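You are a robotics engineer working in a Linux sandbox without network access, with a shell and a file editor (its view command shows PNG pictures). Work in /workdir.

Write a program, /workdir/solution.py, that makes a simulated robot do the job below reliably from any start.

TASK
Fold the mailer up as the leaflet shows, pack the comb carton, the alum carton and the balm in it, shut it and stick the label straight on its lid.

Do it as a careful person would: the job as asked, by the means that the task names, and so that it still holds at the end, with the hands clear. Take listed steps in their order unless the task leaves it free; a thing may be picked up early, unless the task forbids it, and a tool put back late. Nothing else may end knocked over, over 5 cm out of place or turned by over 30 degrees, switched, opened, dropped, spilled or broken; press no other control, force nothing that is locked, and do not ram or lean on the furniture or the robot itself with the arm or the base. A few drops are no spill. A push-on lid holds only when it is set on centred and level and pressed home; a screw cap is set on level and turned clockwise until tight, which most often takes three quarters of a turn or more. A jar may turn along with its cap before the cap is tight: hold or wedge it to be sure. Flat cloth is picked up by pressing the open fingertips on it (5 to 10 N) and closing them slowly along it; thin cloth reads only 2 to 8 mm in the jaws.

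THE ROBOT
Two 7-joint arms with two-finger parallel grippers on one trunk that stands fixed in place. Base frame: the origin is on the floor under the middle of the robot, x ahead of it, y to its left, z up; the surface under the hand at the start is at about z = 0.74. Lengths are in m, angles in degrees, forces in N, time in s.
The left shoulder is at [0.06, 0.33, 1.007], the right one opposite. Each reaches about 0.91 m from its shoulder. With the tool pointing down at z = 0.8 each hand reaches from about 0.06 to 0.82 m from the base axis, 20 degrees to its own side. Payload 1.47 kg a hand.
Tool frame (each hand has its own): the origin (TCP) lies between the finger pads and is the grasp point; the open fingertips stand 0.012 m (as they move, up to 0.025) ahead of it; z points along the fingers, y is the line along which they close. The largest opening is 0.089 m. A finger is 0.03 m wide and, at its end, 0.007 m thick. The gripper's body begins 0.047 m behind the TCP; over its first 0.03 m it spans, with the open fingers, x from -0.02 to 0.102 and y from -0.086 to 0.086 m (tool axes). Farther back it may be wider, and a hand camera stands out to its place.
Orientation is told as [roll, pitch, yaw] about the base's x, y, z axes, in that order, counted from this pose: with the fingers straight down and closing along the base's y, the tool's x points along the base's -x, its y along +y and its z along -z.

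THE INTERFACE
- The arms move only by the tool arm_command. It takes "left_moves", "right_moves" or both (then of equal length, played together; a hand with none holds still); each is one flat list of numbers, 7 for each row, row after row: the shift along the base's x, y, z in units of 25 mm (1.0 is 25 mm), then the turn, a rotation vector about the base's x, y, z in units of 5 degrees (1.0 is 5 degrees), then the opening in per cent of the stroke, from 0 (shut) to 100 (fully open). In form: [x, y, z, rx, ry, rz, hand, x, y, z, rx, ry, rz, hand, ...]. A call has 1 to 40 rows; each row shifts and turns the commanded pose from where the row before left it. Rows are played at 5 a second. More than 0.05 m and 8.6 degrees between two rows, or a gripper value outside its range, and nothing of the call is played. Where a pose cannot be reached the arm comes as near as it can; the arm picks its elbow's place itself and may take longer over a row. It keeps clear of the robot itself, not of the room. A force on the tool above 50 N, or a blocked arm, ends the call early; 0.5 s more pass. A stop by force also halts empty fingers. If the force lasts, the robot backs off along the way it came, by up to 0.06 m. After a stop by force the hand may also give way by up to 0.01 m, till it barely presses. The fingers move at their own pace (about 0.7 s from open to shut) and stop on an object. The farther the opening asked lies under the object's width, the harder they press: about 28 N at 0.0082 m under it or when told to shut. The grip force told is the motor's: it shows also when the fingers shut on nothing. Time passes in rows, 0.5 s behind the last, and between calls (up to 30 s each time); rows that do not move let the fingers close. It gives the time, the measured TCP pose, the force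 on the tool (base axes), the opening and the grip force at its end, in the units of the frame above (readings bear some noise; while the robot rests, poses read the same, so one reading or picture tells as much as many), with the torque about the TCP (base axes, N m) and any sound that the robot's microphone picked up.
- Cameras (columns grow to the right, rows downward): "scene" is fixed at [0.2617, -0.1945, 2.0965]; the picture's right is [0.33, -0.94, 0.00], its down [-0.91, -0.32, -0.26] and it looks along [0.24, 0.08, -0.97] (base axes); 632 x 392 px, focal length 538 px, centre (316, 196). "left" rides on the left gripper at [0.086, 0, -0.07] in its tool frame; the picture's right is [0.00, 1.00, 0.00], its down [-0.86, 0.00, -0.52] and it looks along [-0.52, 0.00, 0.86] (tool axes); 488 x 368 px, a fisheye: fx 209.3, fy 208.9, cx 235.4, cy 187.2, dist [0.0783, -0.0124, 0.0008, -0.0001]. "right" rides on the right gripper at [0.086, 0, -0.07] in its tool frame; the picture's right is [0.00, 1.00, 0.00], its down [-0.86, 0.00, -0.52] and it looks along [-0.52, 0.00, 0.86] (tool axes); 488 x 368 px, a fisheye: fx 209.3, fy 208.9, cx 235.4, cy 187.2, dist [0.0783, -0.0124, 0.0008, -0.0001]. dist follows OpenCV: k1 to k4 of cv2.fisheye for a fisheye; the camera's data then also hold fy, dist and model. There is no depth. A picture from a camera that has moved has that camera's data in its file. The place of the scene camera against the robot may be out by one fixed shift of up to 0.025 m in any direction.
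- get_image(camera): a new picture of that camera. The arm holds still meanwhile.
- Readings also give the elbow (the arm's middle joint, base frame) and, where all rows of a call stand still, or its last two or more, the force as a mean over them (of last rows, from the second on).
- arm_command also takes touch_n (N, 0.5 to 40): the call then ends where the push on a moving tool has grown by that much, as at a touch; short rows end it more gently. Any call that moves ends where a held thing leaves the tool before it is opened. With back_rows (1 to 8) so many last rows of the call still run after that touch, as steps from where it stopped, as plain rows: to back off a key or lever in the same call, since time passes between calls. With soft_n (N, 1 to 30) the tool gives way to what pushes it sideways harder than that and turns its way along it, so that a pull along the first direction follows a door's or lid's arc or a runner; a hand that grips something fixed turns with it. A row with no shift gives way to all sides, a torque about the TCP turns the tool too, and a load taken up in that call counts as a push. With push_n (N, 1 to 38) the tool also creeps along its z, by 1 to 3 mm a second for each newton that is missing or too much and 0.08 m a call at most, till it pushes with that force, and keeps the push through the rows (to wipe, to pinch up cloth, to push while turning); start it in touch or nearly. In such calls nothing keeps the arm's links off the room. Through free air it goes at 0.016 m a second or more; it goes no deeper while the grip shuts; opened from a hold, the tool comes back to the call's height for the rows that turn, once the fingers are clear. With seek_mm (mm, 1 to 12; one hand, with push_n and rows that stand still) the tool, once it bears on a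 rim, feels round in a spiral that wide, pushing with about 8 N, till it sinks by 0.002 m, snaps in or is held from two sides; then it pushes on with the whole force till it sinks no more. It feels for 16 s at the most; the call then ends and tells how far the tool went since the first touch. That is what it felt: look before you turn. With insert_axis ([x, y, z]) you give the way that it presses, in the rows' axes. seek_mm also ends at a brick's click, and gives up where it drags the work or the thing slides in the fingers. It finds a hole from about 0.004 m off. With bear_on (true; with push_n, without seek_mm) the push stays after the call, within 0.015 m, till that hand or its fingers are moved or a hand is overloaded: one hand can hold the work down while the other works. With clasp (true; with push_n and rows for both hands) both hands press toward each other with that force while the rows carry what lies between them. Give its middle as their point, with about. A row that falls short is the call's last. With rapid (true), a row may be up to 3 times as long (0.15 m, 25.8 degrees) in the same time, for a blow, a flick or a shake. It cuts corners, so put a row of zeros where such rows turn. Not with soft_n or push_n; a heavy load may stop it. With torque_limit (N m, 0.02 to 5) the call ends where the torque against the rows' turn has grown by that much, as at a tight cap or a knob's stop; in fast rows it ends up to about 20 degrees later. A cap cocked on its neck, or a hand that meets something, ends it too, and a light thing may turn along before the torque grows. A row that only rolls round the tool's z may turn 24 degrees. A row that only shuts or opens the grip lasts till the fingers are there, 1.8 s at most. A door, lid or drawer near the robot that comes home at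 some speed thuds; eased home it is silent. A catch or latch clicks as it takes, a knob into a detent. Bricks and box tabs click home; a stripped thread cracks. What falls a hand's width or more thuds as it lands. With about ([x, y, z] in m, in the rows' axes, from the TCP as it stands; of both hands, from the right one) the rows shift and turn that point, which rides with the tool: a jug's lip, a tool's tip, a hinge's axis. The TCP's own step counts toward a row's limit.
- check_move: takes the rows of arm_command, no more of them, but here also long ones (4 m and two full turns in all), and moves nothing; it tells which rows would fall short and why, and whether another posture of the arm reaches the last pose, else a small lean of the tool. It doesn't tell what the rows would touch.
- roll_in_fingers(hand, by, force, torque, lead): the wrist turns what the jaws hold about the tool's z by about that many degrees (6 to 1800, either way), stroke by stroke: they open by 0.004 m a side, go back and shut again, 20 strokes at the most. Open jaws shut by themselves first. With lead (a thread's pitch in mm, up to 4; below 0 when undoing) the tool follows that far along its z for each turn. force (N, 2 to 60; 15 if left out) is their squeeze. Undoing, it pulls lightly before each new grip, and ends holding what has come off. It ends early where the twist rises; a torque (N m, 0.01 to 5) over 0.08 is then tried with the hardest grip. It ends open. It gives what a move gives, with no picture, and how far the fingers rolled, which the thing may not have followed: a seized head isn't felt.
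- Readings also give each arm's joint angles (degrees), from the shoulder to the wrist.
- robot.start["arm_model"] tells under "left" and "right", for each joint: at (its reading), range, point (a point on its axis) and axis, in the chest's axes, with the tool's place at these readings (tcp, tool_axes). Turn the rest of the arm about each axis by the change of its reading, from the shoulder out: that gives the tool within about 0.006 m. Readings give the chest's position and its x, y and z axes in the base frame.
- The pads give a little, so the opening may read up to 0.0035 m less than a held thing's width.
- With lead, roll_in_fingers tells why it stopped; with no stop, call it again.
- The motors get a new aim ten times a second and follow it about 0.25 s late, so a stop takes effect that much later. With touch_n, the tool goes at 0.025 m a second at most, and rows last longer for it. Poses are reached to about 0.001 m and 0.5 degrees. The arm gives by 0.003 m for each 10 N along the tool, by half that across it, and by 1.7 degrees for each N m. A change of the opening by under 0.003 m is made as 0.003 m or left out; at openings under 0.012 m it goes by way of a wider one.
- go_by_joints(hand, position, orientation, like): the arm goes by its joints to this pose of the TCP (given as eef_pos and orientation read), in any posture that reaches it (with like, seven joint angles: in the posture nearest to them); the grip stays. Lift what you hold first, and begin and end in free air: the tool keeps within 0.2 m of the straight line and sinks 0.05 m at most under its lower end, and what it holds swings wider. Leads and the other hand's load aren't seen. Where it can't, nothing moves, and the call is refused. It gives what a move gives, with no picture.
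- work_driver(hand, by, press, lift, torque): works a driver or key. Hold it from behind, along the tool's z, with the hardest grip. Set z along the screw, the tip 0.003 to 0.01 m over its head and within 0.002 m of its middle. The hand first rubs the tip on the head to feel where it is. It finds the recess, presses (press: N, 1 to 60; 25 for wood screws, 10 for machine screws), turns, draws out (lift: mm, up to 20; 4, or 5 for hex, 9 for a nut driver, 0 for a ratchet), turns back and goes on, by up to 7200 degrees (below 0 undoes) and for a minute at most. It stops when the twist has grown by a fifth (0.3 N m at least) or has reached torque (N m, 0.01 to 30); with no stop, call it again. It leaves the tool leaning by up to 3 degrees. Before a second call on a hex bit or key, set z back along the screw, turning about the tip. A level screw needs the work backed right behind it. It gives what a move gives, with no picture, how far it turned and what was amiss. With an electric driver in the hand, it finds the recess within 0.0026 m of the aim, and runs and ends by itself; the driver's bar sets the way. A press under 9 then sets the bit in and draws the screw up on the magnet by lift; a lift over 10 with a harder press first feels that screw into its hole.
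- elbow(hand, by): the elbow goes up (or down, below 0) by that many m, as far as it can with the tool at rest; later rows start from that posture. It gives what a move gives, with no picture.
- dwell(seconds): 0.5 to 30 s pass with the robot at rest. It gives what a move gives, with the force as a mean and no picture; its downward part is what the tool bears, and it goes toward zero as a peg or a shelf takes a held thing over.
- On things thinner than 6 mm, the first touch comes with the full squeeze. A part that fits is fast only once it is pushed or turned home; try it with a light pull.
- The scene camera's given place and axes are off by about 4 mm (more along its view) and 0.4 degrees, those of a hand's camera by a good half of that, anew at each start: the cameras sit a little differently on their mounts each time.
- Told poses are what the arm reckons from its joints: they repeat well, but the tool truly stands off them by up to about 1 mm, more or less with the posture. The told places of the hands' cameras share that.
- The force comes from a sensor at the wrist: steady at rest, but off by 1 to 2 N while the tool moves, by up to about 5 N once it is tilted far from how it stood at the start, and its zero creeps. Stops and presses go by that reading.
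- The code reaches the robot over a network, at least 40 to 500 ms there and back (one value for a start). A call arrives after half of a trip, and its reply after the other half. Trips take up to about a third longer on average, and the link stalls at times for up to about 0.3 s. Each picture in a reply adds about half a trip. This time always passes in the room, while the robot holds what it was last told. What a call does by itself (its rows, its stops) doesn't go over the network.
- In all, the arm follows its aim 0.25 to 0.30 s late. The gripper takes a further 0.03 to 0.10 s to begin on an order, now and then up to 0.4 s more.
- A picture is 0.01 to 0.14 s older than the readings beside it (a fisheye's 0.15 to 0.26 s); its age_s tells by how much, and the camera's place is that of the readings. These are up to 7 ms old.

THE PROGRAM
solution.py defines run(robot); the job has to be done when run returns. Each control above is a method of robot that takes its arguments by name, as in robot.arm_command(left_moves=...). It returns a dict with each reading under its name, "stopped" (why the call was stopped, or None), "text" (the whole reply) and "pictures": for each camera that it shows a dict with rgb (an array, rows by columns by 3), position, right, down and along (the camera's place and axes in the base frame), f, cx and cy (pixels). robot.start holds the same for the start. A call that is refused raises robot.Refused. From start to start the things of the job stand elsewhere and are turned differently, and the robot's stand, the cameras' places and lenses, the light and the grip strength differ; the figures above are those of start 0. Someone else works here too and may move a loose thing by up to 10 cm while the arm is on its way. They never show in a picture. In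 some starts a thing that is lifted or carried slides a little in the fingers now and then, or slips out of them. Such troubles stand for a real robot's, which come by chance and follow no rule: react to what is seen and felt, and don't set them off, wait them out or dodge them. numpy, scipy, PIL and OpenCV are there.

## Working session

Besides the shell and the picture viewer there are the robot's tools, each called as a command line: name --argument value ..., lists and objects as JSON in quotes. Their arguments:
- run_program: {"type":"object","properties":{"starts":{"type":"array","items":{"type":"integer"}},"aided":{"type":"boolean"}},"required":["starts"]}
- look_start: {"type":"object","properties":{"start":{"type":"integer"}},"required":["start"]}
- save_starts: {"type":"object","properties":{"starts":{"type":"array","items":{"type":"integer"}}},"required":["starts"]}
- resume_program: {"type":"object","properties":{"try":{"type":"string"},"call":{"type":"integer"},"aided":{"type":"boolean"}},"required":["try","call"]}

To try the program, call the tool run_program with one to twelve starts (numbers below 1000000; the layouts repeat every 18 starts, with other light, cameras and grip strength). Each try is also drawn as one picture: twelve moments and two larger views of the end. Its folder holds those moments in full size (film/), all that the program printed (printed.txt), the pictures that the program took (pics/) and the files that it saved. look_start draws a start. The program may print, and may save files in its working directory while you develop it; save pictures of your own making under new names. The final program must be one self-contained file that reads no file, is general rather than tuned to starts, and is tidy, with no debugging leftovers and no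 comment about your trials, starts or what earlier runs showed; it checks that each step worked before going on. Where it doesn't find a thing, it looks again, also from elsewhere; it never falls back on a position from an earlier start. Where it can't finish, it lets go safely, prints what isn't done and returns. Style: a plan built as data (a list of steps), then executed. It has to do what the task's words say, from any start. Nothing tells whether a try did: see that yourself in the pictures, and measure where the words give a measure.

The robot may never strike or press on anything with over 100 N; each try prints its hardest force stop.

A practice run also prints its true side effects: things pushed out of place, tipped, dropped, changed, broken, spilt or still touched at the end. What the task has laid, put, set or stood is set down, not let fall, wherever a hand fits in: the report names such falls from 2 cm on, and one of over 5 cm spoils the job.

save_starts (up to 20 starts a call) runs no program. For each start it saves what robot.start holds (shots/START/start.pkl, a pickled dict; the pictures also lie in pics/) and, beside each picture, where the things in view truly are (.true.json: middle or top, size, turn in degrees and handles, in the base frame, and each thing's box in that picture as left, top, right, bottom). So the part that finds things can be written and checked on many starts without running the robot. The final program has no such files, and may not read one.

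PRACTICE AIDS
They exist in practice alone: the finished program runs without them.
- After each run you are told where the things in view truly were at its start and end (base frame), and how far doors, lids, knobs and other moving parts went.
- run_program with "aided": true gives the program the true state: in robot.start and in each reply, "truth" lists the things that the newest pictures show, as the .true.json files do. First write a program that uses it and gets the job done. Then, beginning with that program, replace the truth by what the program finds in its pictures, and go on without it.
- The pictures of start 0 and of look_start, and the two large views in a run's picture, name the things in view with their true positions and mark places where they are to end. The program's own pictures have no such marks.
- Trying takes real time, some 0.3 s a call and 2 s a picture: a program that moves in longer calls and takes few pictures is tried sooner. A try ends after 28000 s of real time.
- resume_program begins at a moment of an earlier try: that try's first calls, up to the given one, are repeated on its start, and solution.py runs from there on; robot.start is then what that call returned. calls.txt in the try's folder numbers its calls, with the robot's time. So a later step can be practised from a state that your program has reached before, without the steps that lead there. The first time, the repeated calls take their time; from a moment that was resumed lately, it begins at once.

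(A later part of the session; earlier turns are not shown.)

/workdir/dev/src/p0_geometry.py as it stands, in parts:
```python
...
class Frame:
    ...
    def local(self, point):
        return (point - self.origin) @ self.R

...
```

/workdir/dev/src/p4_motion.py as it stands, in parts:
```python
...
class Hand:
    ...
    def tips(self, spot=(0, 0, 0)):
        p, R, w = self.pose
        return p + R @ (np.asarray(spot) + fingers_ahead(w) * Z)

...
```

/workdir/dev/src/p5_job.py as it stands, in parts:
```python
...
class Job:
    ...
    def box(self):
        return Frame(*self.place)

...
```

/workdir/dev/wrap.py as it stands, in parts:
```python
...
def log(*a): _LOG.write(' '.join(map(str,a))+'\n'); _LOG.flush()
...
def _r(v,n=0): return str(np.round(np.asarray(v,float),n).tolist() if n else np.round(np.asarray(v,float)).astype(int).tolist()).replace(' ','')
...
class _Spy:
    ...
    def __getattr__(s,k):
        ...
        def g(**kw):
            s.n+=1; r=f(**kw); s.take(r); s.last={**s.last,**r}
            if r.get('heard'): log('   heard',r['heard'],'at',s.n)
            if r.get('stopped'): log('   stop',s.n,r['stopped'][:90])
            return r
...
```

View /workdir/runs/060_start15/film.png

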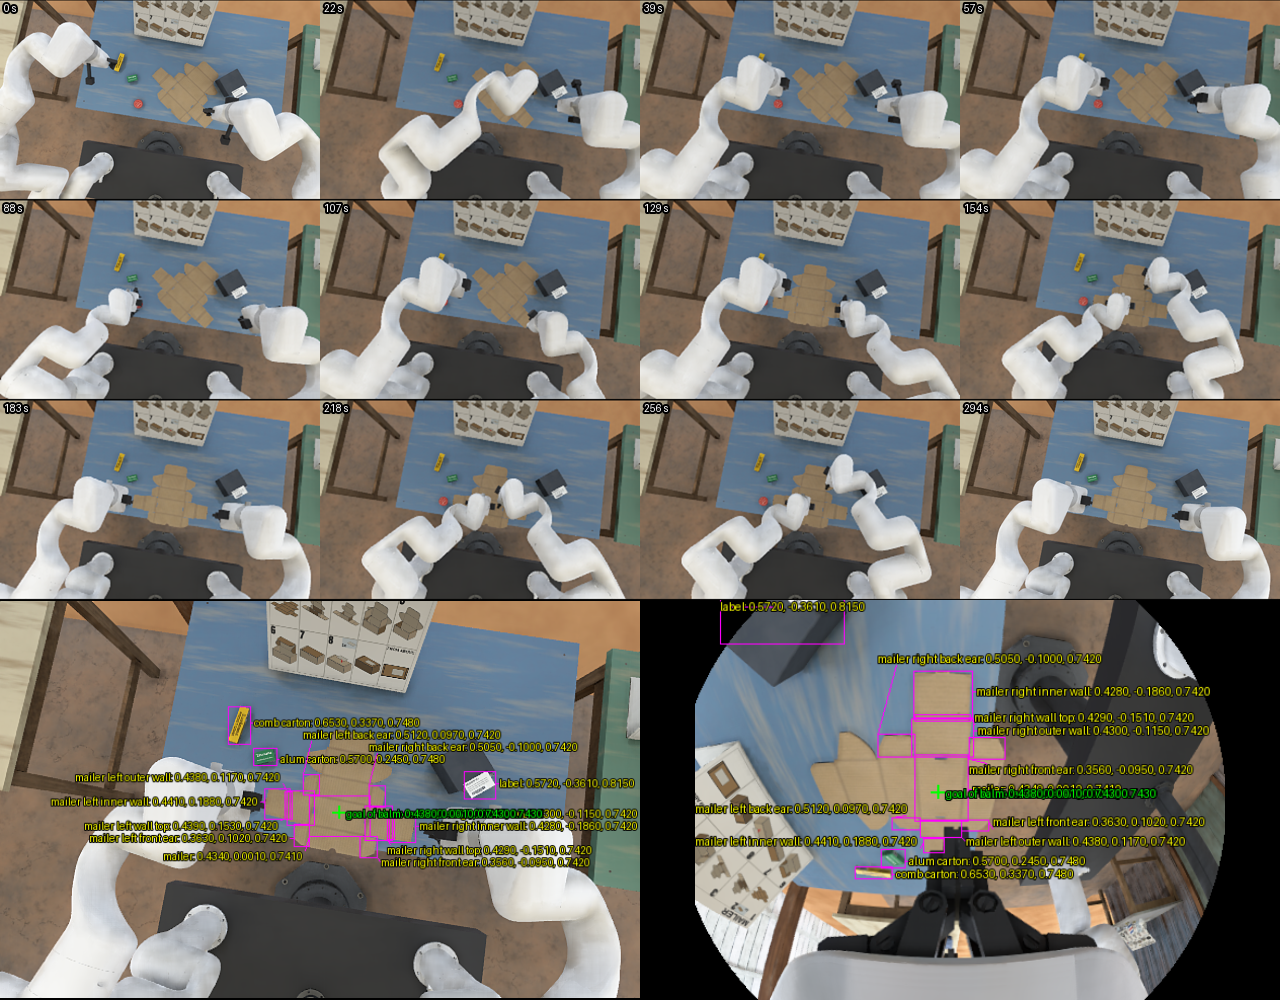

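```bash
cd /workdir/dev; grep -n -A22 "def press_down" ../runs/052_start17/solution.py; grep -n -A8 "def push" ../runs/052_start17/solution.py; grep -n -A22 "def play" ../runs/052_start17/solution.py; grep -v "held thing" ../runs/060_start2/log.txt | cut -c1-260
```

```text
803:    def press_down(self, s, u, v, w, force, look=True):
804-        """Pin the mailer to the table with the fingertips of hand s."""
805-        hand, R = self.hands[s], leaning(12, s * X, s * X)
806-
807-        def above(z, opening=0):
808-            return self.box(tips_at((u, v, CARD + z), R, opening, (15, 0, 0)))
809-
810-        self.fly(s, above(85))
811-        if look:
812-            self.look()
813-        hand.go(above(85), above(9))
814-        hand.go(above(6, w), above(1.5, w))
815-        hand.holds = "press"
816-        hand.push(force, -Z, bear_on=True)
817-        need(hand.force[2] > force / 2, "the fingers found nothing to press on")
818-
819-    def grip_front_wall(self, s, u):
820-        """Hold the mailer by its front wall with hand s, its floor lightly on the table."""
821-        hand = self.hands[s]
822-        if hand.holds == "grip":
823-            return
824-
825-        def at(v, z, w):
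661:    def push(self, force, direction, *poses, **options):
662-        """Push with this force, at rest or on the way through the poses."""
663-        self.go(*(poses or [self.aim] * 7), insert_axis=list(map(float, direction)),
664-                push_n=float(np.clip(force - self.zero @ direction, 1, 38)), **options)
665-
666-    def ease_off(self, shift):
667-        """Leave a push, during which the arm's true aim has crept on."""
668-        goal, third = self.aim.plus(shift), row(self.aim, self.aim.plus(shift / 3))
669-        self.rig.call("arm_command", **{f"{self.name}_moves": np.tile(third, 3).tolist()})
598:    def play(self, paths, options):
599-        """Play one row for each pose; tell how many of them are done with."""
600-        self.call("arm_command", **options, **{
601-            f"{hand.name}_moves": np.ravel([row(*leg) for leg in zip((hand.aim, *path), path)]).tolist()
602-            for hand, path in paths.items()})
603-        stop, pushing = self.reply["stopped"], "push_n" in options
604-        astray = any(hand.strayed_from(path[-1]) for hand, path in paths.items())
605-        for hand, path in paths.items():
606-            hand.aim = path[-1]
607-            if pushing or "now the measured" in self.reply["text"]:
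608-                hand.resync()
609-        if stop and "left the tool" in stop and not any(hand.carries for hand in paths):
610-            return int(re.search(r"row (\d+)", stop)[1])
611-        need(not stop, stop)
612-        need(pushing or not astray, "a hand fell short of its pose")
613-        return len(path)
614-
615-
616-class Hand:
617-    def __init__(self, rig, side):
618-        self.rig, self.side, self.name = rig, side, "left" if side == LEFT else "right"
619-        self.shoulder = np.array([60.0, -330.0 * side, 1007.0])
620-        self.aim = self.pose            # the pose last asked for
  found label [0,0,0]
  38 <0 survey @0 [313,187,-109] err [-0.5,0.1,0.3]
  mounts [-0.89,-0.4,2.07,-0.15,-0.32,0.2] [-0.74,1.63,-4.01,-0.08,-0.2,0.07] stations [440,0] [435,55] [395,90]
  aside alum carton [340,466]
   stop 65 stopped in row 1 (left hand): the force on the tool changed by as much as was asked; the c
  aside balm [496,354]
  87 steered [-176.0,-2.1,0.3] L[-19,-6,6] [421,20,-97] err [1.0,-0.6,0.4]
  91 steered [-173.5,-2.0,0.3] L[-13,-8,6] [421,-1,-96] err [1.6,-0.9,-0.1]
  95 look 201/2 [422,-1,-95] err [1.6,0.6,0.5]
  95 steered [-172.3,-2.1,0.6] L[-9,-9,6] [422,-1,-95] err [1.6,0.6,0.5]
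  steer -1 -1 to [440,0,-90] via [296,194,-99] got [422,-1,-95]
  100 look 11/63 [422,-1,-95] err [-5.4,3.6,-0.5] bw=-2/0 lwt=-3/0 liw=3/0 tilt10
PRINT Trying to lay the mailer square to the robot: the mailer does not look as expected.
  124 steered [-184.7,-1.7,0.0] L[-1,-3,4] [426,2,-95] err [0.8,0.3,-0.1] bw=-0/0 lwt=0/0 liw=0/0
  128 steered [-185.3,-1.7,0.4] L[-6,-1,4] [428,2,-94] err [1.2,0.6,0.2]
  132 steered [-184.2,-1.4,0.5] L[-9,-4,4] [427,2,-93] err [1.5,1.2,0.7]
  steer -1 -1 to [440,0,-90] via [330,29,-90] got [427,2,-93]
  154 steered [-189.2,1.1,1.8] L[-2,-3,8] [417,-2,-96] err [0.9,1.1,0.6]
  158 steered [-193.9,1.0,2.1] L[-1,-4,11] [419,-4,-97] err [1.0,-0.8,0.5]
  162 steered [-197.1,2.0,2.5] L[-1,0,3] [419,-3,-96] err [1.5,-0.2,0.5]
  steer -1 -1 to [440,0,-90] via [334,41,-93] got [419,-3,-96]
  183 steered [-187.1,-0.9,-0.2] L[-6,-7,8] [429,2,-93] err [1.1,0.0,-0.2]
  187 steered [-185.1,-1.6,0.2] L[-5,-4,7] [430,1,-94] err [1.4,-0.5,0.5]
  191 steered [-183.4,-1.5,0.1] L[-6,-3,6] [430,2,-93] err [1.1,-0.3,0.7]
  steer -1 -1 to [440,0,-90] via [329,18,-93] got [430,2,-93]
  196 <1 bring_to @38 [430,2,-93] err [1.1,0.1,0.6]
  NEED 227 the back wall stayed flat < <module>:74 run:1859 carry_out:1753 start_back_wall:1152
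     l [428,17,770] [1,-12,-94] F [0,0,2] w 0.0 q [35,19,4,132,22,22,105]
     r [461,-56,855] [2,0,67] F [0,0,0] w 49.2 q [33,12,0,122,3,48,145]
     ['taken']
PRINT Trying to start the back wall's crease: the back wall stayed flat.
  269 look 207/3 [426,3,-95] err [0.1,-0.3,0.5] bw=14/15
  269 <2 start_back_wall @196 [426,3,-95] err [0.1,-0.3,0.5]
  281 look 223/3 [426,5,-94] err [1.5,0.7,1.0] bw=28/29
  291 look 113/3 [426,3,-94] err [0.6,-0.8,0.7] bw=28/34
  299 look 254/1 [426,3,-94] err [1.0,-0.7,0.5] bw=64/65
  299 <3 fold_back_wall @269 [426,3,-94] err [1.0,-0.7,0.5]
   stop 315 stopped in row 28 (left hand): the force on the tool passed its limit at 50 N (the reading
  NEED 315 stopped in row 28 (left hand): the force on the tool passed its limit at 50 N (the readings are from after the stop); the commanded pose is now the measured one < steer:1081 go:720 move:654 play:671
     l [388,265,756] [0,0,-90] F [0,0,2] w 79.6 q [12,3,0,157,-1,20,102]
     r [407,-193,1013] [0,-15,90] F [0,0,0] w 0.0 q [12,-23,1,134,17,67,97]
     ['stops so far: 1, the hardest at 50 N']
PRINT Trying to make room for the front wall: stopped in row 28 (left hand): the force on the tool passed its limit at 50 N (the readings are from after the stop); the commanded pose is now the measured one.
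  322 look 2/234 [425,4,-94] err [18.4,-29.7,-5.3] low=-7/0 lwt=-12/0 liw=-13/0 tilt35
   heard thud at 324
  327 look 313/1 [441,50,-96] err [0.4,0.1,-0.0] bw=54/53 low=0/0 lwt=-0/0 liw=-0/0
  NEED 327 the mailer has been moved < carry_out:1753 bring_to:1100 g:1837 steer:1073
     l [439,190,822] [0,0,-95] F [0,0,0] w 88.3 q [18,2,3,141,0,37,106]
     r [407,-192,1013] [0,-15,90] F [0,0,0] w 0.0 q [12,-23,1,134,17,67,97]
     ['taken']
PRINT Trying to make room for the front wall: the mailer has been moved.
  350 steered [-188.5,-0.7,0.1] L[0,-4,6] [432,52,-91] err [1.0,0.2,0.1]
  steer -1 -1 to [435,55,-90] via [378,53,-96] got [432,52,-91]
  355 <4 bring_to @299 [432,52,-91] err [0.3,0.4,0.1]
  367 tipped T [433.0,52.0,-91.0]  [432,53,-91] err [-1.1,1.3,0.0] tilt11
  382 look 46/0 [438,54,-90] err [1.9,2.8,-0.1] fw=16/50
  390 look 165/3 [445,55,-84] err [0.4,1.2,-0.0] fw=43/43
  390 <5 start_front_wall @355 [445,55,-84] err [0.4,1.2,-0.0]
  418 look 214/0 [449,56,-82] err [0.3,-0.2,0.4] fw=71/72
  418 <6 fold_front_wall @390 [449,56,-82] err [0.3,-0.2,0.4]
  439 steered [184.6,-1.0,0.4] R[1,-3,5] [386,89,-87] err [-0.9,-0.3,0.1]
  443 steered [185.1,-1.3,0.2] R[2,-2,5] [391,90,-89] err [-0.6,-0.4,0.4]
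  steer 1 -1 to [395,90,-90] via [342,73,-86] got [391,90,-89]
  448 <7 bring_to @418 [392,90,-88] err [-0.3,-0.2,0.5]
  476 look 109/2 [393,90,-89] err [0.7,0.3,0.3] rbe=76/82
  476 <8 fold_back_ear @448 [393,90,-89] err [0.7,0.3,0.3] bw=56/55
  493 look 144/0 [393,90,-88] err [-0.3,0.2,0.6] fw=90/90
  499 look 140/0 [394,92,-89] err [0.7,2.1,0.5]
  505 look 139/0 [393,91,-88] err [0.6,0.6,0.5] rfe=84/82
  505 <9 fold_front_ear @476 [393,91,-88] err [0.6,0.6,0.5]
  516 look 305/2 [393,92,-89] err [0.4,1.1,-0.1] fw=72/73
  531 look 181/3 [394,93,-89] err [-0.5,1.8,-0.2]
  537 look 143/2 [394,93,-89] err [-0.1,2.1,0.7] lbe=74/80
  537 <10 fold_back_ear @505 [394,93,-89] err [-0.1,2.1,0.7]
  555 look 153/0 [396,91,-89] err [0.5,1.0,0.5] fw=89/90
  561 look 162/0 [396,93,-89] err [0.5,2.5,0.1]
  567 look 147/0 [395,89,-89] err [1.1,1.6,0.3] lfe=80/82
  567 <11 fold_front_ear @537 [395,89,-89] err [1.1,1.6,0.3]
  581 pinched 18.1  [395,89,-89] err [1.1,-5.4,0.3] lfe=89/82 lbe=89/80 low=89/50 lwt=82/55 liw=86/50
  585 pinched 9.1 L[-3,1,-2] R[3,-1,0] [395,89,-89] err [2.1,-4.4,0.3] low=90/50 lwt=70/55 liw=110/50
   heard click at 587
  600 look 164/0 [393,94,-88] err [0.4,0.2,1.0] lwt=86/86 liw=94/94
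  600 <12 roll_side @567 [393,94,-88] err [0.4,0.2,1.0]
  629 pinched 9.1 L[2,-1,3] R[-3,-2,-3] [394,94,-88] err [-0.4,1.5,-0.2] rfe=89/82 rbe=89/82 row=90/50 rwt=70/55 riw=110/50
   heard click at 631
  644 look 171/0 [394,95,-88] err [-0.2,0.4,-0.1] rwt=83/86 riw=96/94
  644 <13 roll_side @600 [394,95,-88] err [-0.2,0.4,-0.1]
  659 <14 stand_back_wall @644 [393,95,-88] err [0.5,0.2,0.8]
  665 look 140/0 [393,97,-88] err [0.4,1.6,1.0] bw=90/90
  689 look 57/0 [394,97,-88] err [0.3,2.2,-0.1]
  696 inbox comb carton 0.65 R[0,1,12] [394,97,-88] err [-10.7,-0.8,6.9]
  696 <15 pack @659 [394,97,-88] err [-10.7,-0.8,6.9]
  724 inbox alum carton 0.35  [405,95,-97] err [0.8,-0.7,-0.6]
  724 <16 pack @696 [405,95,-97] err [0.8,-0.7,-0.6]
  746 inbox balm 0.98  [405,95,-97] err [0.8,-1.3,-0.7]
  746 <17 pack @724 [405,95,-97] err [0.8,-1.3,-0.7]
  755 look 158/0 [404,98,-96] err [0.2,1.7,0.2]
  775 look 156/0 [405,99,-96] err [0.2,1.9,0.3] tf=64/64
  775 <18 crease_flap @746 [405,99,-96] err [0.2,1.9,0.3]
  803 wing 6.8 L[-4,-2,0] R[2,0,20] [407,98,-96] err [1.5,-0.1,0.7] llw=172/0
  805 <19 crease_wing @775 [407,98,-96] err [1.5,-0.1,0.7] llw=93/102
  817 look 160/0 [405,99,-96] err [-0.1,1.8,0.6]
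  833 wing 6.8 L[-3,-1,21] R[4,-1,0] [407,98,-96] err [-0.2,1.4,0.1] rlw=172/0
  835 <20 crease_wing @805 [407,98,-96] err [-0.2,1.4,0.1] rlw=101/102
  NEED 881 the lid sprang open < <module>:74 run:1859 carry_out:1753 shut_lid:1583
     l [400,294,1013] [0,-15,-90] F [0,0,0] w 0.0 q [-2,-27,-1,136,15,72,82]
     r [400,-99,1014] [0,-15,90] F [0,0,0] w 0.0 q [26,-18,2,130,16,62,110]
     ['taken']
PRINT Trying to shut the lid: the lid sprang open.
  889 look 152/1 [408,97,-96] err [-0.0,0.2,0.5] l=92/86 tf=88/88
  896 look 145/0 [408,97,-96] err [0.0,0.3,0.3] l=92/87
  901 look 139/0 [409,97,-96] err [1.0,-0.0,0.4] l=92/86
  NEED 924 the lid sprang open < <module>:74 run:1859 carry_out:1753 shut_lid:1583
     l [400,293,1013] [0,-15,-90] F [0,0,0] w 0.0 q [-3,-27,0,136,15,72,82]
     r [400,-100,1014] [0,-15,90] F [0,0,0] w 0.0 q [25,-18,2,130,16,62,110]
     ['taken']
PRINT Trying to shut the lid: the lid sprang open.
  932 look 153/1 [409,97,-95] err [0.6,0.1,0.5] l=92/86
  946 look 144/0 [410,97,-96] err [0.5,0.9,0.3] l=92/86
  969 <21 shut_lid @835 [409,97,-96] err [0.4,1.5,0.3]
  found label [2,1,1]
  found label [1,1,1]
  977 label grasp 20 0  [409,97,-96] err [0.4,1.5,0.3]
  990 look 174/0 [411,97,-96] err [1.7,1.2,-0.0]
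  990 held [-2.0,-1.0,0.0] 0.0  [411,97,-96] err [1.7,1.2,-0.0]
  1001 <22 lay_label @969 [411,97,-96] err [1.7,1.2,-0.0]
  1025 stuck [20.7,2.8,0.0] -0.9  [410,97,-95] err [0.7,1.2,0.6]
  1025 <23 press_label @1001 [410,97,-95] err [0.7,1.2,0.6]
END 1025 t 1407 max err [18.4,29.7,6.9]
wall 16:59 17:50 cpu 159
```

```bash
cd /workdir/dev; python - <<'E'
s=open('wrap.py').read()
s=s.replace("            if r.get('heard')","            if VERB>1 and k=='arm_command': log('   ',s.n,*[f\"{h.name[0]}{_r(JOB.box.local(h.tips()),1)}F{_r(JOB.box.R.T@h.force)}\" for h in [setattr(JOB.rig,'reply',{**JOB.rig.reply,**r})][:0]+list(JOB.hands.values())],{a:b for a,b in kw.items() if a in('push_n','touch_n')} or '','M' if 'now the measured' in r['text'] else '')\n            if r.get('heard')")
open('wrap.py','w').write(s)
E
./mk run=060_start15 first=2 last=3 tries=1 verb=2
```

```text
resume 060_start15 83
```

resume_program --try "060_start15" --call 83 --aided true

```text
start 15: the program ran to its end; ended at 186 s after 44 calls; force stops 0; side effects: none; picture: runs/061_start15/film.png
truly, at the start (base frame, m): mailer middle [0.506, -0.065, 0.741], turned -126.0 degrees; comb carton middle [0.653, 0.337, 0.748], turned 171.0 degrees; mailer inside top [0.509, -0.067, 0.743], turned -126.0 degrees; alum carton middle [0.57, 0.245, 0.748], turned -67.0 degrees; balm middle [0.426, 0.185, 0.748], turned 145.0 degrees; label middle [0.572, -0.361, 0.815], turned -52.0 degrees; mailer right wall top middle [0.416, -0.187, 0.741], turned to -0.0 degrees (shut 90.0, open 0.0); mailer right outer wall middle [0.437, -0.158, 0.741], turned to -0.0 degrees (shut 90.0, open 0.0); mailer right inner wall middle [0.396, -0.216, 0.741], turned to -0.0 degrees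 (shut 90.0, open 0.0); mailer right back ear middle [0.508, -0.188, 0.741], turned to 0.0 degrees (shut 90.0, open 0.0); mailer right front ear middle [0.388, -0.101, 0.741], turned to -0.0 degrees (shut 90.0, open 0.0); mailer right lid wing middle [0.57, -0.229, 0.741], turned to 0.0 degrees (shut 90.0, open 0.0); mailer back wall middle [0.567, -0.109, 0.741], turned to -0.0 degrees (shut 90.0, open 0.0); mailer front wall middle [0.445, -0.02, 0.741], turned to 0.0 degrees (shut 90.0, open 0.0); label feeder middle [0.62, -0.324, 0.777], turned -52.0 degrees; mailer left inner wall middle [0.616, 0.086, 0.741], turned to -0.0 degrees (shut 90.0, open 0.0)
truly, at the end (base frame, m): mailer middle [0.437, 0.0, 0.741], turned -90.0 degrees; comb carton middle [0.653, 0.337, 0.748], turned 171.0 degrees; mailer inside top [0.441, 0.0, 0.743], turned -90.0 degrees; alum carton middle [0.57, 0.245, 0.748], turned -67.0 degrees; balm middle [0.428, 0.273, 0.748], turned 145.0 degrees; label middle [0.572, -0.361, 0.815], turned -52.0 degrees; mailer right inner wall middle [0.435, -0.187, 0.742], turned to 0.1 degrees (shut 90.0, open 0.0); mailer left inner wall middle [0.439, 0.187, 0.742], turned to 0.0 degrees (shut 90.0, open 0.0); mailer right wall top middle [0.436, -0.152, 0.742], turned to 0.0 degrees (shut 90.0, open 0.0); mailer left wall top middle [0.438, 0.152, 0.742], turned to 0.0 degrees (shut 90.0, open 0.0); mailer left outer wall middle [0.438, 0.116, 0.742], turned to 0.0 degrees (shut 90.0, open 0.0); mailer right outer wall middle [0.436, -0.116, 0.742], turned to 0.0 degrees (shut 90.0, open 0.0); mailer left front ear middle [0.364, 0.099, 0.742], turned to 0.0 degrees (shut 90.0, open 0.0); mailer right front ear middle [0.362, -0.098, 0.742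], turned to 0.0 degrees (shut 90.0, open 0.0); mailer right back ear middle [0.51, -0.099, 0.742], turned to 0.1 degrees (shut 90.0, open 0.0); mailer left back ear middle [0.512, 0.098, 0.742], turned to 0.0 degrees (shut 90.0, open 0.0)
truly, parts that move: mailer right wall top turns from 90 (shut) to 0 (open) degrees: -0 at the start, -0 to -0 on the way, 0 at the end; mailer right outer wall turns from 90 (shut) to 0 (open) degrees: -0 at the start, -0 to 0.1 on the way, 0 at the end; mailer right inner wall turns from 90 (shut) to 0 (open) degrees: -0 at the start, -0 to 0.1 on the way, 0.1 at the end; mailer right back ear turns from 90 (shut) to 0 (open) degrees: 0 at the start, 0 to 0.1 on the way, 0.1 at the end; mailer right front ear turns from 90 (shut) to 0 (open) degrees: -0 at the start, -0 to -0 on the way, 0 at the end; mailer right lid wing turns from 90 (shut) to 0 (open) degrees: 0 at the start, 0 to 0.2 on the way, 0.2 at the end; mailer back wall turns from 90 (shut) to 0 (open) degrees: -0 at the start, -0 to -0 on the way, -0 at the end; mailer front wall turns from 90 (shut) to 0 (open) degrees: 0 at the start, 0 to 0.1 on the way, 0.1 at the end
```

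```bash
cd /workdir/dev; ./last 1 170 | grep -v "held thing"
```

```text
# 061_start15
== 2 start the back wall's crease @ 83
    85 l[-10.3,-1.0,92.2]F[0,1,0] r[183.2,-0.7,71.7]F[0,0,0]  
    89 l[-10.5,-1.8,15.3]F[0,-1,0] r[183.3,-0.5,71.7]F[0,0,0]  
    90 l[-10.5,-1.6,8.3]F[0,-1,0] r[183.2,-0.5,71.7]F[0,0,0]  
    91 l[-10.2,-1.2,5.6]F[-2,-3,10] r[183.2,-0.7,71.8]F[0,0,0]  
    92 l[-10.1,-1.2,5.4]F[-4,-6,17] r[183.2,-0.8,71.9]F[0,0,0]  
    93 l[-10.0,-1.1,5.4]F[-3,-4,20] r[183.2,-0.8,71.9]F[0,0,0]  
    94 l[-10.1,-1.2,5.4]F[-3,-3,23] r[183.2,-0.8,71.9]F[0,0,0]  
    95 l[-10.0,-1.2,5.4]F[-1,-1,21] r[183.2,-0.8,71.9]F[0,0,0]  
    96 l[-10.0,-1.2,5.3]F[-2,-3,25] r[183.2,-0.8,71.9]F[0,0,0]  
    97 l[-10.0,-1.2,5.3]F[-2,-3,25] r[183.2,-0.2,137.7]F[0,-1,0]  
    99 l[-10.0,-1.2,5.4]F[-2,-3,25] r[84.5,164.5,48.9]F[0,0,0]  
    103 l[-9.9,0.1,5.4]F[-2,-3,25] r[84.3,165.6,4.1]F[0,0,0]  
    104 l[-9.9,0.1,5.4]F[-1,-2,24] r[84.6,165.3,1.5]F[2,-3,7] {'push_n': 5.9} 
    105 l[-10.1,-0.1,5.3]F[-2,-4,26] r[82.3,156.2,1.5]F[2,8,1] {'push_n': 10.0} 
    106 l[-10.6,-0.3,5.9]F[-1,-1,2] r[82.2,155.3,4.3]F[0,0,1] {'push_n': 7.991794543539187} M
    107 l[-10.4,-0.1,5.9]F[-1,0,2] r[78.4,144.6,24.8]F[0,0,0] {'push_n': 7.991794543539187} 
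    108 l[-10.3,-0.1,5.9]F[-1,-1,3] r[68.6,106.4,50.1]F[0,0,0] {'push_n': 7.971689434711258} 
    109 l[-10.3,-0.1,5.9]F[-1,-1,2] r[55.9,55.7,65.3]F[0,0,0] {'push_n': 7.948036758573634} 
    110 l[-10.4,-0.1,5.9]F[-1,-1,2] r[44.0,0.9,66.8]F[0,0,0] {'push_n': 7.926833996826863} 
    111 l[-10.3,-0.1,5.9]F[0,-1,2] r[56.2,33.8,61.8]F[0,0,0]  
    112 l[-10.3,-0.1,5.9]F[-1,-1,2] r[56.3,33.5,91.0]F[0,0,0]  
  NEED 115 the back wall stayed flat < <module>:74 run:1860 carry_out:1753 start_back_wall:1152
     l [438,16,770] [1,-12,-90] F [-1,1,2] w 0.0 q [33,20,5,131,20,22,110]
     r [474,-56,854] [2,0,70] F [0,0,0] w 50.0 q [32,14,1,119,2,49,141]
     ['taken']
PRINT Trying to start the back wall's crease: the back wall stayed flat.
    116 l[-11.1,1.9,5.9]F[0,0,2] r[56.4,39.2,150.9]F[0,0,0]  
    117 l[-11.7,1.5,31.7]F[-1,-1,0] r[56.1,39.2,151.2]F[0,0,0]  
    118 l[-11.4,1.9,31.9]F[0,-1,0] r[56.1,39.2,151.1]F[0,0,0]  
    119 l[-27.6,1.9,110.1]F[0,-1,0] r[56.0,39.1,151.1]F[0,0,0]  
    120 l[-27.8,1.9,140.2]F[0,-1,1] r[56.3,39.3,151.0]F[0,0,0]  
    122 l[-189.8,-22.5,249.7]F[0,-1,0] r[56.2,39.1,151.5]F[0,0,0]  
    124 l[-189.9,-22.4,249.7]F[0,0,0] r[190.3,-18.1,249.7]F[1,1,0]  
  127 <2 start_back_wall @83 [438,0,-91] err [0.5,0.2,-0.6]
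FAILED 2 start the back wall's crease
wall 17:57 17:59 cpu 6
```

```bash
cd /workdir/dev; grep "held thing" ../runs/061*/log.txt; echo; grep -h "stop \|<[0-9]" ../runs/060_start2/log.txt | cut -c1-72 | sed 's/stopped in//; s/the held thing left.*/LEFT/; s/ \[.*//' | tr -s ' ' | tr '\n' ';' | fold -w 220; echo; grep -h "stop " ../runs/052_start17/log.txt | cut -c1-72 | head; grep -h "stop " ../runs/060_start{0,3,9,11}/log.txt | cut -c1-72
```

```text
   stop 106 stopped in row 3 (right hand): the held thing left the tool; the commanded pose is now the

 38 <0 survey @0; stop 65 row 1 (left hand): the force on the tool changed b; stop 159 row 2 (left hand): LEFT; stop 178 row 3 (left hand): LEFT; 196 <1 bring_to @38; stop 218 row 3 (right hand): LEFT; 269 <2 start_back_
wall @196; 299 <3 fold_back_wall @269; stop 300 row 1 (left hand): LEFT; stop 315 row 28 (left hand): the force on the tool passed ; 355 <4 bring_to @299; 390 <5 start_front_wall @355; 418 <6 fold_front_wall @390; stop 4
19 row 1 (left hand): LEFT; 448 <7 bring_to @418; 476 <8 fold_back_ear @448; stop 477 row 1 (left hand): LEFT; 505 <9 fold_front_ear @476; 537 <10 fold_back_ear @505; stop 538 row 1 (right hand): LEFT; 567 <11 fold_front
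_ear @537; 600 <12 roll_side @567; 644 <13 roll_side @600; 659 <14 stand_back_wall @644; 696 <15 pack @659; 724 <16 pack @696; 746 <17 pack @724; 775 <18 crease_flap @746; 805 <19 crease_wing @775; stop 806 row 1 (right 
hand): LEFT; 835 <20 crease_wing @805; stop 839 row 1 (left hand): LEFT; stop 959 row 1 (left hand): LEFT; 969 <21 shut_lid @835; 1001 <22 lay_label @969; 1025 <23 press_label @1001;
   stop 90 stopped in row 4 (left hand): the force on the tool passed it
   stop 115 stopped in row 3 (right hand): the held thing left the tool;
   stop 152 stopped in row 1 (left hand): the held thing left the tool; 
   stop 244 stopped in row 3 (left hand): the held thing left the tool; 
   stop 136 stopped in row 3 (right hand): the held thing left the tool;
   stop 177 stopped in row 3 (right hand): the held thing left the tool;
   stop 218 stopped in row 3 (right hand): the held thing left the tool;
   stop 65 stopped in row 1 (left hand): the force on the tool changed b
   stop 84 stopped in row 26 (left hand): the held thing left the tool; 
   stop 113 stopped in row 3 (right hand): the held thing left the tool;
   stop 153 stopped in row 3 (right hand): the held thing left the tool;
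   stop 194 stopped in row 3 (right hand): the held thing left the tool;
   stop 97 stopped in row 3 (right hand): the held thing left the tool; 
   stop 139 stopped in row 3 (right hand): the held thing left the tool;
   stop 179 stopped in row 3 (right hand): the held thing left the tool;
   stop 65 stopped in row 1 (left hand): the force on the tool changed b
   stop 110 stopped in row 3 (right hand): the held thing left the tool;
   stop 151 stopped in row 3 (right hand): the held thing left the tool;
   stop 193 stopped in row 3 (right hand): the held thing left the tool;
```

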